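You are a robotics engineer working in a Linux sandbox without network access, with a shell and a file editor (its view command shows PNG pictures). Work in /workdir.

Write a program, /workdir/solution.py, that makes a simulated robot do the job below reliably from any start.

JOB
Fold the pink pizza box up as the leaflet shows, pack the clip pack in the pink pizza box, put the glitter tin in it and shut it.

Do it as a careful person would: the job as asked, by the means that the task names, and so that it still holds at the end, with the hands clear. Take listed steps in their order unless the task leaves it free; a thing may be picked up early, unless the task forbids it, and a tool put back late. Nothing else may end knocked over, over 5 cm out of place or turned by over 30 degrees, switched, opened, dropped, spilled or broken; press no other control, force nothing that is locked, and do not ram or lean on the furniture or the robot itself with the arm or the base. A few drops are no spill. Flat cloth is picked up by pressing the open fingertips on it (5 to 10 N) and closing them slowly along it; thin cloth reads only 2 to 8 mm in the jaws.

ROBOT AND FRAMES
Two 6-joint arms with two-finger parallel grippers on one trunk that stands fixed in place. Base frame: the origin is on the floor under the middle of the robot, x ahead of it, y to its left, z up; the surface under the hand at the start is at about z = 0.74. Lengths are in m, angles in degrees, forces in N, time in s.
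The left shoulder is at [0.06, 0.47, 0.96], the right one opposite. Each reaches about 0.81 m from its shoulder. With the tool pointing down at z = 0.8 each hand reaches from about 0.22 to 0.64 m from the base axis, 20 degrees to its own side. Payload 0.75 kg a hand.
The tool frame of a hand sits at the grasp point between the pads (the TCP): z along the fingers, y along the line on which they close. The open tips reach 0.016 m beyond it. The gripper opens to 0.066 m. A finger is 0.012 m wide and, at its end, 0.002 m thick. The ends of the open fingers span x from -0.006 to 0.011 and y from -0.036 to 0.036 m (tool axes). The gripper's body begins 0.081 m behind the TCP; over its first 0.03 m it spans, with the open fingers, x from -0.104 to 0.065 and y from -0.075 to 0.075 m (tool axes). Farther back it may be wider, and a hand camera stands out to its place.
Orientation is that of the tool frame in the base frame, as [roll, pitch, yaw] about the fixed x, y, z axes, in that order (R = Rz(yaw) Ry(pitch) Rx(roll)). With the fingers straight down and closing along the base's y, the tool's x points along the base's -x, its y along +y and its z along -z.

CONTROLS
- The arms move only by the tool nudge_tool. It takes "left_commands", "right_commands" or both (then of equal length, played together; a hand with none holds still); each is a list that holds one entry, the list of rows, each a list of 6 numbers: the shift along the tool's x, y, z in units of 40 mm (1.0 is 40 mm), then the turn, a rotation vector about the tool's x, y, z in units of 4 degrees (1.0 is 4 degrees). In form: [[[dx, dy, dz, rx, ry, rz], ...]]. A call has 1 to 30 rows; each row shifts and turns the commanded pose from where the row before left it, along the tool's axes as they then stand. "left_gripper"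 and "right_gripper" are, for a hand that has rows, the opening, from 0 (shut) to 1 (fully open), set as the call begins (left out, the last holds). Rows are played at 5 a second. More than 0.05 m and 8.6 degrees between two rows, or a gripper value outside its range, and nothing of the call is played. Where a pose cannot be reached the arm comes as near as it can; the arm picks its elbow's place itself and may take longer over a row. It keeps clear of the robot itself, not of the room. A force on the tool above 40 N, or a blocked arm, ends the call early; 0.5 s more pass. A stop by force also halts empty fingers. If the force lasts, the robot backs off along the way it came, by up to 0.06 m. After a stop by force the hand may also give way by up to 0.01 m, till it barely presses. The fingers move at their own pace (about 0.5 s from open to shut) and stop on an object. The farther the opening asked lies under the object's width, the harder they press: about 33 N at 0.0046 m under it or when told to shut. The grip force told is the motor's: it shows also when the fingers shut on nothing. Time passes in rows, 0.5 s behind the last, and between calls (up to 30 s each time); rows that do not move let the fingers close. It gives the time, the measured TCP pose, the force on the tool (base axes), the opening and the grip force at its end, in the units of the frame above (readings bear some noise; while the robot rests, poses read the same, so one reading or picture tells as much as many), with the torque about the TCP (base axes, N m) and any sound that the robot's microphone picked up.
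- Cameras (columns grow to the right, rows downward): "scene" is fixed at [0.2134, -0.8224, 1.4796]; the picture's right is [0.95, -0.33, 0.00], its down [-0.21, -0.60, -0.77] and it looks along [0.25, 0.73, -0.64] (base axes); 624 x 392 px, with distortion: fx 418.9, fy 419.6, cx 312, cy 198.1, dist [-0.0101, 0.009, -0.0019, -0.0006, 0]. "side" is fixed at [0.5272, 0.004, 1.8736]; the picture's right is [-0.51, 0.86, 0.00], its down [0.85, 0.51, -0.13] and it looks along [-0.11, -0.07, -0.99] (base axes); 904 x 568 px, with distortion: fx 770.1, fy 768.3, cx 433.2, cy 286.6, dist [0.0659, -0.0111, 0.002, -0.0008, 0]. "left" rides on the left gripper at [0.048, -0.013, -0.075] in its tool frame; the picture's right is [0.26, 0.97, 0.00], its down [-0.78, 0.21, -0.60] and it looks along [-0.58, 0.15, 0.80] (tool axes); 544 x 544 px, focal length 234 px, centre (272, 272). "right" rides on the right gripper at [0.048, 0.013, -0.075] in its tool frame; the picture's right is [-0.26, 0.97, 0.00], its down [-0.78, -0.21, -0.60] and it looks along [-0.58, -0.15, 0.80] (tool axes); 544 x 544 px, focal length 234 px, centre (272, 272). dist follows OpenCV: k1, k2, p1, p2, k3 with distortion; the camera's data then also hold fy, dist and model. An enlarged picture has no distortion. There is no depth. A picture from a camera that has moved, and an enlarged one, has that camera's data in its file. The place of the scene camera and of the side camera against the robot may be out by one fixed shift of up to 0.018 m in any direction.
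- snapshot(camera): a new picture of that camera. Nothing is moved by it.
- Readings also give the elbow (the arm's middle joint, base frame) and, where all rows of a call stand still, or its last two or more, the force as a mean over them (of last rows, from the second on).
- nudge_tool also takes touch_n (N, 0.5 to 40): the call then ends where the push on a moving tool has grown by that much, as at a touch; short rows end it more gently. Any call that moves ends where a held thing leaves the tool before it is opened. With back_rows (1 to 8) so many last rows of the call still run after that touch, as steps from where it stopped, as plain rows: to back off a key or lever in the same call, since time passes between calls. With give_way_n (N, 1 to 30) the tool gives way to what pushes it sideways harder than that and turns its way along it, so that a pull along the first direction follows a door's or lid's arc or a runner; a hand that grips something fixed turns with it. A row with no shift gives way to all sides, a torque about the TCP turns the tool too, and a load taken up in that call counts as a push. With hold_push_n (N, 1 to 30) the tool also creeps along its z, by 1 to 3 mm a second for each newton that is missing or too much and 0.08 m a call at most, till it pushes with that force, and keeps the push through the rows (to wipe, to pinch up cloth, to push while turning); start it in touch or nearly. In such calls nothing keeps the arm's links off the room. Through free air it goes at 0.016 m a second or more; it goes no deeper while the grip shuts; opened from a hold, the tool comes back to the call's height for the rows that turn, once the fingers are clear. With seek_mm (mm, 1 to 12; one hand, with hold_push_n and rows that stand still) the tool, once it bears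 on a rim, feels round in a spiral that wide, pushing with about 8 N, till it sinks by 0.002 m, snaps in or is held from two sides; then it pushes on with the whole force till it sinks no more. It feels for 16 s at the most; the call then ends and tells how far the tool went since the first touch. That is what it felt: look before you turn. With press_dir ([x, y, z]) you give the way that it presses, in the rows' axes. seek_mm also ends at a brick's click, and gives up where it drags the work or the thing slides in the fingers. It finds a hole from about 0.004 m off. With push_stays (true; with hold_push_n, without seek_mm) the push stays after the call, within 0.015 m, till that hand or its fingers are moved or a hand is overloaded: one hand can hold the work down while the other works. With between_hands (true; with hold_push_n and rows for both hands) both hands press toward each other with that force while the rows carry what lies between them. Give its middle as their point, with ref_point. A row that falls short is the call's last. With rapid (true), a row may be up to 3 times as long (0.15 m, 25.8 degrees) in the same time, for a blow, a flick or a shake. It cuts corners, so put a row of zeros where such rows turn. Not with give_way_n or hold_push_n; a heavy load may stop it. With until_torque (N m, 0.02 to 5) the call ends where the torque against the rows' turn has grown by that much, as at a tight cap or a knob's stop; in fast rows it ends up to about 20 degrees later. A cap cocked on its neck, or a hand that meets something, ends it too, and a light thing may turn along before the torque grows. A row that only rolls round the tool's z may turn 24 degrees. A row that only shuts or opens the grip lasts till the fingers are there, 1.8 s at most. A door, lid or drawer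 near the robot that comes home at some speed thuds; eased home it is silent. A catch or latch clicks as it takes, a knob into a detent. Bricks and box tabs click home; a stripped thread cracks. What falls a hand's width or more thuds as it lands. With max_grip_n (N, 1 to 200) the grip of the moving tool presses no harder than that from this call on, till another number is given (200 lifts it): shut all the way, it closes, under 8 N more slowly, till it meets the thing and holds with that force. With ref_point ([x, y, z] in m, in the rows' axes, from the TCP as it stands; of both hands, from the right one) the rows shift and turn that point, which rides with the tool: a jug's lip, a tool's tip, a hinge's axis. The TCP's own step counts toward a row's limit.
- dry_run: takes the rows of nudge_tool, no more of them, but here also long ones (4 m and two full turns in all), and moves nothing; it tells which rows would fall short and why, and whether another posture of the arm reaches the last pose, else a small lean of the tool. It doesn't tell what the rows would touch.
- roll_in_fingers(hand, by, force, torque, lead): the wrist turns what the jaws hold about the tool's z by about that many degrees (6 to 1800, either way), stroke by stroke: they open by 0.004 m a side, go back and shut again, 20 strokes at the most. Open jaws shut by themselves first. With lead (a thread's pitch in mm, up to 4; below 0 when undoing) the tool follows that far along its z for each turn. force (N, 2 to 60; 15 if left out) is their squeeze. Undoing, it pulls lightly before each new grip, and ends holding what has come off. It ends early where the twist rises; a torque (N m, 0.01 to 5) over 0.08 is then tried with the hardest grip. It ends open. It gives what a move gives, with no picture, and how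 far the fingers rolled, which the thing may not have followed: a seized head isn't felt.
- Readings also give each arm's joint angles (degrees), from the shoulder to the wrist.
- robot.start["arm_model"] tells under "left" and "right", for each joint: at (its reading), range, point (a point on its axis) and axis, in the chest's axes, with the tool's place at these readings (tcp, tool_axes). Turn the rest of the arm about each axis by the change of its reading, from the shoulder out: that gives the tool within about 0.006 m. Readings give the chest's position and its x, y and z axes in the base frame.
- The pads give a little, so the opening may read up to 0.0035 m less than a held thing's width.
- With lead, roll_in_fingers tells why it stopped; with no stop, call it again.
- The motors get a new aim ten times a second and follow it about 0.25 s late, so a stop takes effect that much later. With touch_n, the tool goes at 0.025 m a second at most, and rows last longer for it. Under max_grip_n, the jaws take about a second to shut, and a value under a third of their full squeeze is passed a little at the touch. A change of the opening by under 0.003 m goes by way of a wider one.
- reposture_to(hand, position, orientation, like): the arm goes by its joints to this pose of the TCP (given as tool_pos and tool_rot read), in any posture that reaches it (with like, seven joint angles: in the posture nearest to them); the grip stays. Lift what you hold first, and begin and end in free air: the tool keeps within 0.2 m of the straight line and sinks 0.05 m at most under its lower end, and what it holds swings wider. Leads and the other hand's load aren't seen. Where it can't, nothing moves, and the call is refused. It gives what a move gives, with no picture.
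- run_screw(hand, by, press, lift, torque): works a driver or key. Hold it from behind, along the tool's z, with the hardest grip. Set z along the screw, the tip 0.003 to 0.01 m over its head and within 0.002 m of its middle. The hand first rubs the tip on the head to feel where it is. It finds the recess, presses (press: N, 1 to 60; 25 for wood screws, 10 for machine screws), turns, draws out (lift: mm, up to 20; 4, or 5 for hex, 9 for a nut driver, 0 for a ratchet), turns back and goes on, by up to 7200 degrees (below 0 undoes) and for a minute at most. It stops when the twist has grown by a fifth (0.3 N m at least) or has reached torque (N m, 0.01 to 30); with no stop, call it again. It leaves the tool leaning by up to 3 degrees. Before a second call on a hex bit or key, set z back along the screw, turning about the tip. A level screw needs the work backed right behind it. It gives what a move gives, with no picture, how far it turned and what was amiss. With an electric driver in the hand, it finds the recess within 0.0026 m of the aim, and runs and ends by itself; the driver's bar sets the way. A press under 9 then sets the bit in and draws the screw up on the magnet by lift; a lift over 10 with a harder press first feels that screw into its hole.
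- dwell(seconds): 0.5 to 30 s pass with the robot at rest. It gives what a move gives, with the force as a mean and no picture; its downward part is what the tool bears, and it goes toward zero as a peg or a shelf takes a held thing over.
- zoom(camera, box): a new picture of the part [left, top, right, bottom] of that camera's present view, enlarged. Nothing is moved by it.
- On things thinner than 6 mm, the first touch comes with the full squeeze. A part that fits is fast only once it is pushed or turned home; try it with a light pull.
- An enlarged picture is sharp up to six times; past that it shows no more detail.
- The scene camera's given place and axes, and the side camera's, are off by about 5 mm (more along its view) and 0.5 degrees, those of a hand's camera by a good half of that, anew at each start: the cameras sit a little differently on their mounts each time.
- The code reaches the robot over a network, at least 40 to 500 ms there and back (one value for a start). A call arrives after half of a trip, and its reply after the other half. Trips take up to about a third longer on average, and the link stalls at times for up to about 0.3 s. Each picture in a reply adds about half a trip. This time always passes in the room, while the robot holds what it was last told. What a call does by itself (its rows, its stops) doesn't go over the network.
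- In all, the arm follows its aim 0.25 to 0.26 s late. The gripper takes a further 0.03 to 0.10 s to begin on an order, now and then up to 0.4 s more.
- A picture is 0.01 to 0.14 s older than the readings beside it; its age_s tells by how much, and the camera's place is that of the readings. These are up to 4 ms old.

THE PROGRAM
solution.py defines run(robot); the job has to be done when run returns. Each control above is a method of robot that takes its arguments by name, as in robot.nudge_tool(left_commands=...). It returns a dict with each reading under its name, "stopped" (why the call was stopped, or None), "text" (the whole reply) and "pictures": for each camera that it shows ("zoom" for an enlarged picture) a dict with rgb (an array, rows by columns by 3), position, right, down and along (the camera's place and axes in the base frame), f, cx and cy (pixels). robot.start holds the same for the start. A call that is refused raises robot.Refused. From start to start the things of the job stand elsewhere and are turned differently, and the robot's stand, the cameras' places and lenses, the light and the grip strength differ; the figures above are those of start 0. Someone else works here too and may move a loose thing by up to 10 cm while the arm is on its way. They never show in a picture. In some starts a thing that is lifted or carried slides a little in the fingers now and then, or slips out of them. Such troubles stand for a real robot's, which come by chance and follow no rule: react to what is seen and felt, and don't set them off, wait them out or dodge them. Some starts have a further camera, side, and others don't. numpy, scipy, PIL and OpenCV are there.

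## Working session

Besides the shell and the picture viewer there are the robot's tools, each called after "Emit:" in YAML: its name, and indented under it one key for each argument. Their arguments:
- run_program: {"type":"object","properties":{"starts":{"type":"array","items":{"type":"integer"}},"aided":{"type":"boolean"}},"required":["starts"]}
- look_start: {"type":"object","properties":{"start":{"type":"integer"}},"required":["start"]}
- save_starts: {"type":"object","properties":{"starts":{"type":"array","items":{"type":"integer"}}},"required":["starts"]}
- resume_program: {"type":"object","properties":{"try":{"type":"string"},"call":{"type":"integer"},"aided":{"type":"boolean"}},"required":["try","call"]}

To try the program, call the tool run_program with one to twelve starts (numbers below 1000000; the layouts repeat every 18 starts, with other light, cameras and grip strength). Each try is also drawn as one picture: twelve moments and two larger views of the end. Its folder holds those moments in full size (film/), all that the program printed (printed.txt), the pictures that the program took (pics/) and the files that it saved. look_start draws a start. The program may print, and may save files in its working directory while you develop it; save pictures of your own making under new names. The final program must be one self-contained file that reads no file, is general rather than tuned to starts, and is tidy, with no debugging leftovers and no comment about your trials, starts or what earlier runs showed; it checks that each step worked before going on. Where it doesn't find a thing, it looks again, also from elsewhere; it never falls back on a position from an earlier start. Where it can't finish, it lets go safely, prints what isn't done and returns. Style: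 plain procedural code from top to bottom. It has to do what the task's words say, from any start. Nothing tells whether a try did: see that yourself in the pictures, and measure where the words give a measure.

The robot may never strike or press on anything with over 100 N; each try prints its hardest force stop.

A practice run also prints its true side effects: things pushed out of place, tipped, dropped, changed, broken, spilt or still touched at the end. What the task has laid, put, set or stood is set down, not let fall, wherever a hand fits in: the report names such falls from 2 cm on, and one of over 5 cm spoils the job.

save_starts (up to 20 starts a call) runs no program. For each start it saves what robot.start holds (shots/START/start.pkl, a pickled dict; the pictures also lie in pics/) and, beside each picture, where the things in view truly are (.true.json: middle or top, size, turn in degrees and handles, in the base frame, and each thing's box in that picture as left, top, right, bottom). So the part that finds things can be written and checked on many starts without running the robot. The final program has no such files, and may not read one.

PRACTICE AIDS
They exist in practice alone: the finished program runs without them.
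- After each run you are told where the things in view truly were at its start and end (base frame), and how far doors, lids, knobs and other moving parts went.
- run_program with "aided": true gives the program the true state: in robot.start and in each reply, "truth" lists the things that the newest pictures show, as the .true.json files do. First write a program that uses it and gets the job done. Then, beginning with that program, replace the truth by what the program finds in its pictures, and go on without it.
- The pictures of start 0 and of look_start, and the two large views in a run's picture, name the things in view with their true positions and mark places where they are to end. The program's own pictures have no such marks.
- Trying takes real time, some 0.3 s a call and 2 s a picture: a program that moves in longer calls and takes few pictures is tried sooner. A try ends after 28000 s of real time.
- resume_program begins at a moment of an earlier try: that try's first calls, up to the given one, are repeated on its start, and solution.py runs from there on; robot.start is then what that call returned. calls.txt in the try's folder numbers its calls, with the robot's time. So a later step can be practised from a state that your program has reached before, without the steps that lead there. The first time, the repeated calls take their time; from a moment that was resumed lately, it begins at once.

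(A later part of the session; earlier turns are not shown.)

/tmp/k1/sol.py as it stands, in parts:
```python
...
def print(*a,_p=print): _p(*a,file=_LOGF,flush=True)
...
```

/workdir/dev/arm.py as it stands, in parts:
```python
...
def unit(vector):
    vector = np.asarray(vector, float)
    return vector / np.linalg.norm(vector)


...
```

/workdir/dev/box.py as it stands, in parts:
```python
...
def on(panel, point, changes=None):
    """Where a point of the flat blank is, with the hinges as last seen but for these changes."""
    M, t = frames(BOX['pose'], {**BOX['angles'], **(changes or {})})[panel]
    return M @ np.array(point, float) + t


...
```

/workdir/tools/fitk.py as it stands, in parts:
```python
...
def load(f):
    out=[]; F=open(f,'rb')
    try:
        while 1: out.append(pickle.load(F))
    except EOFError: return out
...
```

```bash
cd /workdir && for s in 15 17 2 5; do echo == 031 $s; grep -A14 "CP front_up" runs/031_start$s/log.txt | cut -c1-150; done; echo; echo == 032 15; grep -A42 "CP front_up" runs/032_start15/log.txt | cut -c1-150
```

```text
== 031 15
== 031 17
CP front_up 186
r5      t258 l 1,107,67 e1,1,-2 F-1,4,5 w49.9 ffe=96 front=91 inner=13 nfe=102 top=21 B336,-104,0 
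r       t259 l 1,99,60 e1,-0,-0 F-1,3,7 w50.4 nfe=104 top=37 B336,-104,0 
r       t260 l 1,96,55 e1,-2,1 F-2,2,8 w50.6 ffe=98 top=51 B336,-104,0 
r       t262 l 1,94,48 e1,-2,2 F-2,4,8 w45.4 far=86 inner=16 nfe=99 top=69 B336,-104,0 
r       t263 l 2,93,36 e2,-1,-0 F-0,4,6 w39.9 far=89 ffe=94 inner=28 near=89 nfe=94 top=90 B336,-104,0 
r       t264 l 2,94,28 e2,-1,1 F-1,4,8 w31.9 ffe=90 front=88 inner=43 nfe=90 top=98 B336,-104,0 
shut    t266 l 2,99,25 e2,-3,0 F5,-6,-2 w18.3 inner=64 top=96 B336,-104,0 
down    t267 l 0,100,25 e0,-2,0 F5,-8,2 w18.2  B335,-104,1 
seen    t279 ffe=86 front=51 inner=37 near=86 nfe=89 top=54 B329,-106,0 
== 031 2
CP front_up 194
r5      t288 l 2,109,68 e2,3,-1 F-2,5,5 w49.7 ffe=98 front=91 inner=13 nfe=98 top=17 B334,-106,0 
r       t289 l 2,100,61 e2,0,1 F-1,3,7 w50.1 nfe=99 top=33 B334,-106,0 
r       t290 l 2,96,56 e2,-2,3 F-1,2,6 w50.7 nfe=98 top=48 B334,-106,0 
r       t292 l 2,94,47 e2,-2,1 F-1,1,5 w46.2 ffe=95 front=88 nfe=95 top=74 B334,-106,0 
r       t293 l 2,93,37 e2,-1,1 F-1,4,7 w40.1 far=90 ffe=92 near=91 nfe=93 top=97 B334,-106,0 
r       t295 l 0,94,26 e0,-1,-1 F-1,3,6 w31.6 ffe=90 inner=45 nfe=90 B334,-106,0 
shut    t297 l -0,99,24 e-0,-3,-1 F5,-7,-2 w18.5 inner=63 top=96 B334,-106,0 
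down    t298 l 0,99,24 e0,-3,-1 F4,-8,6 w18.4  B334,-106,1 
seen    t311 far=85 ffe=86 front=50 inner=36 near=85 nfe=89 nw=1.4 top=55 B316,-72,-9 
== 031 5
CP front_up 186
r5      t296 l 15,109,65 e0,2,-4 F-3,6,5 w49.9 ffe=95 front=91 inner=13 nfe=92 top=22 B333,-105,1 
r       t297 l 16,101,58 e1,1,-2 F-2,3,6 w50.5 ffe=97 nfe=94 top=38 B333,-105,1 
r       t298 l 15,98,54 e0,-0,0 F-2,2,6 w50.4 nfe=97 top=52 B333,-105,1 
r       t299 l 15,95,47 e0,-1,1 F-0,3,6 w45.8 ffe=95 near=86 nfe=98 top=73 B333,-105,1 
r       t301 l 16,94,37 e1,-0,1 F-2,5,9 w40.0 ffe=90 inner=16 near=91 nfe=95 top=96 B333,-105,1 
r       t302 l 16,94,28 e1,-1,2 F-4,6,9 w31.6 inner=39 nfe=93 top=98 B333,-105,1 
shut    t304 l 16,100,25 e1,-2,0 F5,-5,-0 w18.2 front=89 inner=63 nfe=90 top=96 B333,-105,1 
down    t306 l 16,100,25 e1,-2,0 F3,-6,6 w17.7 inner=66 top=94 B333,-105,1 
seen    t321 ffe=88 front=51 inner=39 near=83 nfe=88 top=54 B315,-109,-6 

== 032 15
CP front_up 338
easiest left roll_front 5 0.32 room 7 ease 0.97
r5      t552 l 3,89,40 e3,2,-1 F-3,5,5 w51.0 far=90 ffe=94 front=91 inner=14 near=90 nfe=93 top=92 B335,-104,0 
r       t553 l 3,88,33 e3,-1,4 F-1,4,6 w40.2 ffe=90 front=88 inner=26 nfe=90 top=98 B335,-104,0 
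r       t555 l 3,91,24 e3,-1,3 F1,1,7 w33.1 inner=43 B335,-104,0 
r       t556 l -2,93,17 e-2,-2,2 F3,-5,1 w27.7 inner=54 B335,-104,0 
shut    t558 l -1,95,16 e-1,-2,5 F-6,10,10 w22.2 front=89 inner=65 top=95 B335,-104,0 
rock7   t560 l -1,99,17 e-1,2,4 F-1,3,4 w14.6 far=88 inner=94 top=76 B335,-104,0 
rock-5  t562 l -1,98,16 e-1,-2,5 F-5,8,7 w15.3 ffe=91 front=90 inner=98 top=72 B336,-104,0 
rock10  t564 l -1,100,16 e-1,-0,2 F3,-5,3 w10.8 ffe=90 inner=109 top=70 B336,-104,0 
rock-5  t566 l -1,102,15 e-1,-1,3 F-5,8,7 w8.8 inner=100 top=81 B336,-104,0 heard: click, click
down    t567 l -1,102,14 e-1,-2,4 F1,-2,12 w8.7  B336,-104,0 
seen    t575 inner=98 B336,-104,0 
CP front_roll 359
grasp   t588 l -1,102,28 e-1,-1,-2 F1,-1,3 w8.8  B332,-104,0 
fbe     t600 r 77,-77,28 e2,-3,1 F-3,-2,2 w0.1 fbe=164 B364,-97,0 
seen    t602 fbe=85 B364,-97,0 
nbe     t619 r -82,-74,27 e-2,-0,-1 F-1,-3,3 w0.0 nbe=172 B400,-102,-5 
seen    t620 nbe=90 B400,-102,-5 
CP back_ears 382
CUT None ["right hand out of reach, approached as far as the arm can: row 2 (row 2: the arm would meet the robot's body; short by 0.004 m and 0.0 degr
first 12 -2.3 t629 r -113,-271,14 e-5,-1,-3 F-2,-0,16 w32.7  B400,-102,-5 
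CUT stopped in row 2 (right hand): the force on the tool passed its limit at 47 N (the readings are from after the stop); the commanded pose is now th
SEEN    t634  B401,-102,-5 
CUT stopped in row 5 (right hand): the force on the tool passed its limit at 42 N (the readings are from after the stop); the commanded pose is now th
first 8 -2.3 t640 r -108,-271,15 e-0,-1,-3 F-2,-1,11 w32.9  B400,-102,-5 
SEEN    t645  B403,-101,-4 
first 12 None t654 r -114,-270,16 e-5,-0,-1 F-8,-3,22 w38.0 nw=37 B403,-101,-4 
SEEN    t658 nw=16 B406,-100,-4 
a74 w48 t666 r -101,-270,18 e-5,-0,-0 F-7,-3,17 w38.2 nw=63 B408,-100,-3 
SEEN    t671 nw=34 B408,-100,-3 
a153 w12 t682 r -85,-269,8 e-9,1,2 F-9,-2,29 w7.8 nw=149 B406,-101,-3 
SEEN    t686 nw=83 B408,-100,-3 
a176 w4 t697 r -64,-270,7 e-11,0,3 F-11,-2,27 w5.7 nw=170 B407,-101,-3 
CUT stopped in row 2 (right hand): the force on the tool passed its limit at 48 N (the readings are from after the stop); the commanded pose is now th
SEEN    t701 nw=96 B410,-99,-2 
CUT stopped in row 2 (right hand): the force on the tool passed its limit at 42 N (the readings are from after the stop); the commanded pose is now th
first 12 -2.3 t712 r -2,-378,3 e0,0,0 F-1,-0,8 w46.0  B410,-99,-2 
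SEEN    t716  B412,-97,-3 
first 8 -2.3 t723 r -0,-372,15 e-0,-1,-2 F1,-2,22 w37.1  B411,-97,-2 
CUT stopped in row 2 (right hand): the force on the tool passed its limit at 44 N (the readings are from after the stop); the commanded pose is now th
SEEN    t728  B412,-98,-3 
CUT stopped in row 5 (right hand): the force on the tool passed its limit at 42 N (the readings are from after the stop); the commanded pose is now th
```

```bash
cd /workdir && grep -h "^CUT" runs/032_*/log.txt | cut -c1-400 | sed 's/[0-9]\+/N/g' | sort | uniq -c | sort -rn | head; for s in 1 6; do echo == $s; grep -v " off \[" runs/032_start$s/log.txt | head -48 | cut -c1-130; done
```

```text
     22 CUT stopped in row N (right hand): the force on the tool passed its limit at N N (the readings are from after the stop); the commanded pose is now the measured one []
      6 CUT stopped in row N (right hand): the held thing left the tool; the commanded pose is now the measured one []
      3 CUT stopped in row N (left hand): the held thing left the tool; the commanded pose is now the measured one []
      2 CUT stopped in row N (left hand): the force on the tool passed its limit at N N (the readings are from after the stop); the commanded pose is now the measured one []
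      1 CUT None ["right hand out of reach, approached as far as the arm can: row N (row N: the arm would meet the robot's body; short by N.N m and N.N degrees)"]
== 1
CP begin 26
T 12 None tilt0.00 u121.3 z0.0 w56.8 -> a13.4 u123.3 w50.7 -> a13.5 w50.7
T 12 -2.3 tilt0.00 u120.9 z-0.1 w58.3 -> a13.1 u120.5 w57.8 -> a0.1 w43.3
T 8 -2.3 tilt0.00 u120.9 z-0.0 w58.3 -> a0.1 u115.9 w48.4 -> a0.1 w41.9
T 16 -2.3 tilt0.00 u120.7 z-0.1 w58.8 -> a14.5 u120.1 w57.8 -> a14.5 w57.7
T 5 -2.3 tilt0.00 u120.9 z0.1 w58.6 -> a0.3 u113.3 w43.2 -> a0.3 w42.3
T 8 None tilt0.00 u121.2 z0.1 w57.8 -> a13.1 u123.9 w50.7 -> a13.2 w50.3
T 12 -3.1 tilt0.00 u121.0 z0.0 w57.8 -> a13.9 u121.9 w54.4 -> a0.1 w43.2
T 12 -1.4 tilt0.00 u120.5 z0.2 w58.7 -> a0.1 u113.4 w44.3 -> a0.1 w45.5
first 16 -2.3 t141 r 109,-61,13 e-7,-1,-6 F-3,-1,25 w40.1  B282,-104,-13 
SEEN    t145  B282,-104,-13 
first 12 None t152 r 117,-61,13 e-1,-1,-5 F5,4,23 w41.4  B282,-104,-13 
SEEN    t156  B282,-104,-13 
first 8 None t163 r 115,-60,13 e-2,-0,-6 F4,7,14 w38.6  B282,-104,-13 
SEEN    t167  B282,-104,-13 
first 5 -2.3 t173 r 110,-61,13 e-7,-1,-6 F-2,-0,22 w40.3  B282,-104,-13 
SEEN    t176  B282,-104,-13 
first 12 -1.4 t182 r 109,-60,13 e-7,-0,-6 F-4,-3,24 w40.9  B282,-104,-13 
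SEEN    t186  B282,-104,-13 
first 16 -2.3 t192 r 109,-60,13 e-7,-0,-7 F-3,1,24 w40.3  B283,-105,-13 
SEEN    t195  B283,-105,-13 
first 12 None t202 r 118,-60,14 e1,0,-5 F5,6,19 w42.7  B283,-105,-13 
SEEN    t206  B283,-105,-13 
first 8 None t212 r 115,-61,13 e-3,-1,-6 F0,1,20 w39.6  B283,-105,-13 
SEEN    t216  B283,-105,-13 
first 5 -2.3 t222 r 108,-61,13 e-8,-1,-6 F-2,-0,23 w39.9  B282,-105,-13 
SEEN    t225  B282,-105,-13 
first 12 -1.4 t231 r 116,-60,17 e0,-0,-3 F2,0,23 w52.9 far=41 B282,-105,-13 
Traceback (most recent call last):
  File "solution.py", line 1090, in run
    try: stages(robot,[begin,first_side,second_side,front_ears,front_up,front_roll,back_ears,wings,back_up,goods,shut])
         ~~~~~~^^^^^^^^^^^^^^^^^^^^^^^^^^^^^^^^^^^^^^^^^^^^^^^^^^^^^^^^^^^^^^^^^^^^^^^^^^^^^^^^^^^^^^^^^^^^^^^^^^^^^^^^
  File "solution.py", line 406, in stages
    for f in fs: f(); checkpoint(f.__name__)
                 ~^^
  File "solution.py", line 1012, in first_side
    if not crease('right',s,-60,SG):
           ~~~~~~^^^^^^^^^^^^^^^^^^
  File "solution.py", line 700, in crease
    raise GiveUp('the %s does not stay up' % name)
<run_path>.GiveUp: the far does not stay up

== 6
CP begin 26
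T 12 None tilt0.00 u122.7 z3.9 w60.3 -> a14.8 u124.0 w54.0 -> a15.0 w53.8
T 12 -2.3 tilt0.00 u120.6 z3.8 w58.5 -> a14.4 u119.5 w57.7 -> a14.4 w57.7
T 8 -2.3 tilt0.00 u122.1 z3.8 w58.6 -> a15.5 u121.0 w58.1 -> a15.6 w58.1
CUT stopped in row 3 (right hand): the force on the tool passed its limit at 42 N (the readings are from after the stop); the comm
T 16 -2.3 tilt0.00 u123.4 z3.6 w58.1 -> a4.2 u123.5 w60.1 -> a4.2 w57.1
T 5 -2.3 tilt0.00 u124.3 z4.0 w57.7 -> a16.7 u122.4 w55.9 -> a16.7 w56.0
T 8 None tilt0.00 u123.3 z4.1 w53.1 -> a3.0 u119.7 w40.2 -> a3.0 w40.2
T 12 -3.1 tilt0.00 u119.2 z14.3 w57.6 -> a2.6 u116.3 w41.6 -> a2.6 w41.6
T 12 -1.4 tilt0.00 u117.8 z9.5 w58.6 -> a2.6 u116.3 w43.4 -> a2.6 w42.0
first 5 -2.3 t142 r 112,-61,17 e-4,-1,-2 F1,3,1 w41.7 far=2.6 B292,-78,16 
SEEN    t145  B292,-78,16 
first 8 -2.3 t151 r 112,-61,17 e-4,-1,-2 F1,2,0 w42.5  B295,-80,16 
SEEN    t154  B295,-80,16 
first 12 None t161 r 114,-62,18 e-3,-2,-1 F3,2,1 w44.5 far=3.7 B283,-84,14 
SEEN    t165  B283,-84,14 
first 12 -2.3 t171 r 113,-62,17 e-3,-2,-2 F1,2,-2 w41.8 far=2.6 B284,-88,14 
SEEN    t174  B284,-88,14 
first 16 -2.3 t180 r 112,-59,17 e-4,1,-2 F0,2,4 w42.6  B282,-93,13 
SEEN    t184  B282,-93,13 
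first 5 -2.3 t190 r 113,-61,18 e-3,-1,-1 F3,1,3 w45.7  B284,-96,12 
SEEN    t194  B283,-96,12 
first 8 -2.3 t200 r 113,-62,17 e-4,-2,-2 F2,2,-2 w42.8  B284,-98,12 
SEEN    t204  B284,-98,12 
first 12 None t211 r 114,-61,17 e-3,-1,-2 F2,3,-2 w40.1  B285,-99,11 
SEEN    t214  B285,-99,11 
first 12 -2.3 t220 r 113,-62,17 e-3,-2,-2 F1,2,-1 w41.8  B286,-102,11 
SEEN    t224  B286,-102,11 
first 16 -2.3 t230 r 111,-61,17 e-5,-1,-2 F1,1,2 w42.5  B285,-107,10 
Traceback (most recent call last):
  File "solution.py", line 1090, in run
    try: stages(robot,[begin,first_side,second_side,front_ears,front_up,front_roll,back_ears,wings,back_up,goods,shut])
         ~~~~~~^^^^^^^^^^^^^^^^^^^^^^^^^^^^^^^^^^^^^^^^^^^^^^^^^^^^^^^^^^^^^^^^^^^^^^^^^^^^^^^^^^^^^^^^^^^^^^^^^^^^^^^^
  File "solution.py", line 406, in stages
    for f in fs: f(); checkpoint(f.__name__)
                 ~^^
  File "solution.py", line 1012, in first_side
    if not crease('right',s,-60,SG):
           ~~~~~~^^^^^^^^^^^^^^^^^^
  File "solution.py", line 700, in crease
    raise GiveUp('the %s does not stay up' % name)
<run_path>.GiveUp: the far does not stay up
```

```bash
cd /workdir && grep -A40 "CP back_ears" runs/032_start15/log.txt | tail -16 | cut -c1-130; cat > /tmp/t1.py <<'E'
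import numpy as np
S={}
exec(open('/workdir/dev/arm.py').read()+open('/workdir/dev/box.py').read(),S); globals().update(S)
def rolled(front, bend): return {'front': front, 'top': bend * 0.23, 'inner': bend * 0.77}
def wp(d,f,b): return on('inner',(0,162.4+d,0),rolled(f,b))
for f,b,h in [(32,15,None),(49,25,None),(66,36,None),(73,50,None),(76,64,None),(76, 78, 44), (75, 92, 41), (76, 108, 37), (80, 126, 32), (85, 145, 27)]:
    lead=wp(42,f,b); outer=lead+[0,.039,-.031] if h is None else on('front',(0,106.5+h,0),rolled(f,b))
    sp=outer-lead
    print(f,b,((lead-[0,0,.74])*1000).round(1)[1:],((outer-[0,0,.74])*1000).round(1)[1:],'roll %.1f w %.1f'%(np.degrees(np.arcsin(unit(sp)[2])),1000*np.linalg.norm(sp)))
E
python3 /tmp/t1.py
```

```text
SEEN    t739  B412,-97,-3 
CUT stopped in row 2 (right hand): the force on the tool passed its limit at 42 N (the readings are from after the stop); the comm
first 16 -2.3 t745 r -2,-375,3 e0,0,0 F-2,-0,10 w43.5  B412,-97,-3 
CUT stopped in row 2 (right hand): the force on the tool passed its limit at 40 N (the readings are from after the stop); the comm
SEEN    t749  B414,-95,-3 
CUT stopped in row 7 (right hand): the force on the tool passed its limit at 42 N (the readings are from after the stop); the comm
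first 12 -2.3 t756 r -1,-370,14 e-1,0,-3 F3,-2,19 w32.8  B414,-95,-3 
SEEN    t760  B414,-94,-3 
CUT stopped in row 1 (right hand): the force on the tool passed its limit at 42 N (the readings are from after the stop); the comm
first 8 -2.3 t766 r -1,-378,3 e0,0,0 F-0,-0,8 w46.1  B414,-94,-3 
SEEN    t770  B416,-92,-3 
first 12 None t778 r -1,-374,16 e-1,-3,-1 F-0,-2,25 w38.2 flap=36 B416,-92,-3 
SEEN    t783 flap=15 B416,-92,-3 
a73 w49 t791 r -1,-364,19 e-1,-7,1 F-2,-6,28 w39.8 flap=68 B416,-92,-3 
SEEN    t796 flap=34 B416,-92,-3 
a152 w12 t806 r -2,-343,8 e-2,-4,2 F-4,-3,30 w8.0 flap=149 B416,-93,-3 
32 15 [183.4  61.2] [222.4  30.2] roll -38.5 w 49.8
49 25 [155.7  84.1] [194.7  53.1] roll -38.5 w 49.8
66 36 [121.1  94.3] [160.1  63.3] roll -38.5 w 49.8
73 50 [99.9 91.3] [138.9  60.3] roll -38.5 w 49.8
76 64 [87.1 84.1] [126.1  53.1] roll -38.5 w 49.8
76 78 [80.9 75.7] [118.6  43.8] roll -40.2 w 49.4
75 92 [77.9 66.6] [118.6  40.7] roll -32.5 w 48.2
76 108 [75.1 54.4] [116.9  37. ] roll -22.6 w 45.2
80 126 [74.5 39.2] [113.5  32.8] roll -9.4 w 39.6
85 145 [79.5 25.2] [110.3  28.3] roll 5.7 w 31.0
```

```bash
cd /workdir && python3 - <<'E'
import json,numpy as np
for n in range(18):
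    T={}
    for c in ('side','scene'):
        try:
            for t in json.load(open(f'shots/{n}/pics/000_{c}.true.json'))['things']: T.setdefault(t['name'],t)
        except FileNotFoundError: pass
    s='%2d '%n
    for k,t in T.items():
        if 'pizza box ' in k: continue
        s+='%s %s %s y%.0f | '%(k[:14],np.round(np.array(t.get('centre',t.get('top',[0,0,0])))[:2]*1000).astype(int),'' if n else t.get('size'),t.get('yaw',0))
    print(s)
E
```

```text
 0 pink pizza box [438 -91] [0.203, 0.213, 0.003] y-156 | clip pack [485 324] [0.05, 0.11, 0.02] y-71 | glitter tin [364 292] [0.053, 0.053, 0.021] y-85 | goods tray [431 310] [0.11, 0.26, 0.01] y-75 | 
 1 pink pizza box [ 286 -103]  y168 | clip pack [365 237]  y136 | glitter tin [459 320]  y122 | goods tray [406 273]  y132 | box leaflet [ 676 -104]  y-100 | 
 2 pink pizza box [368 -97]  y177 | clip pack [380 230]  y-146 | glitter tin [318 338]  y-160 | goods tray [353 278]  y-150 | 
 3 pink pizza box [ 468 -133]  y177 | clip pack [530 217]  y76 | glitter tin [649 178]  y62 | 
 4 pink pizza box [ 376 -162]  y-160 | clip pack [384 262]  y-2 | glitter tin [372 138]  y-16 | goods tray [379 208]  y-6 | 
 5 pink pizza box [ 357 -105]  y-175 | clip pack [447 214]  y115 | glitter tin [564 258]  y101 | goods tray [499 234]  y111 | 
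 6 pink pizza box [311 -76]  y-157 | clip pack [344 340]  y58 | glitter tin [445 266]  y44 | goods tray [388 308]  y54 | 
 7 pink pizza box [ 302 -176]  y-171 | clip pack [330 130]  y-154 | glitter tin [283 245]  y-168 | goods tray [309 181]  y-158 | 
 8 pink pizza box [280 -71]  y-169 | clip pack [404 322]  y-70 | glitter tin [284 287]  y-84 | goods tray [351 306]  y-74 | box leaflet [638 -65]  y-80 | 
 9 pink pizza box [ 342 -159]  y161 | clip pack [538 189]  y-101 | glitter tin [418 221]  y-115 | goods tray [485 203]  y-105 | 
10 pink pizza box [344 -58]  y-166 | clip pack [417 264]  y-103 | glitter tin [297 300]  y-117 | goods tray [364 280]  y-107 | 
11 pink pizza box [ 309 -148]  y-179 | clip pack [384 260]  y-49 | glitter tin [284 185]  y-63 | box leaflet [ 636 -301]  y-95 | goods tray [340 227]  y-53 | 
12 pink pizza box [ 384 -129]  y151 | clip pack [544 258]  y-33 | glitter tin [469 159]  y-47 | 
13 pink pizza box [ 315 -177]  y-169 | clip pack [421 137]  y-143 | glitter tin [352 241]  y-157 | goods tray [391 182]  y-147 | 
14 pink pizza box [344 -98]  y172 | clip pack [412 201]  y103 | glitter tin [535 221]  y89 | goods tray [466 210]  y99 | 
15 pink pizza box [416 -98]  y167 | clip pack [368 289]  y97 | glitter tin [492 296]  y83 | goods tray [423 292]  y93 | 
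16 pink pizza box [259 -37]  y179 | clip pack [476 237]  y-119 | glitter tin [372 306]  y-133 | goods tray [430 267]  y-123 | box leaflet [ 695 -137]  y-84 | 
17 pink pizza box [391 -77]  y179 | clip pack [440 299]  y-63 | glitter tin [325 251]  y-77 | goods tray [390 278]  y-67 | 
```

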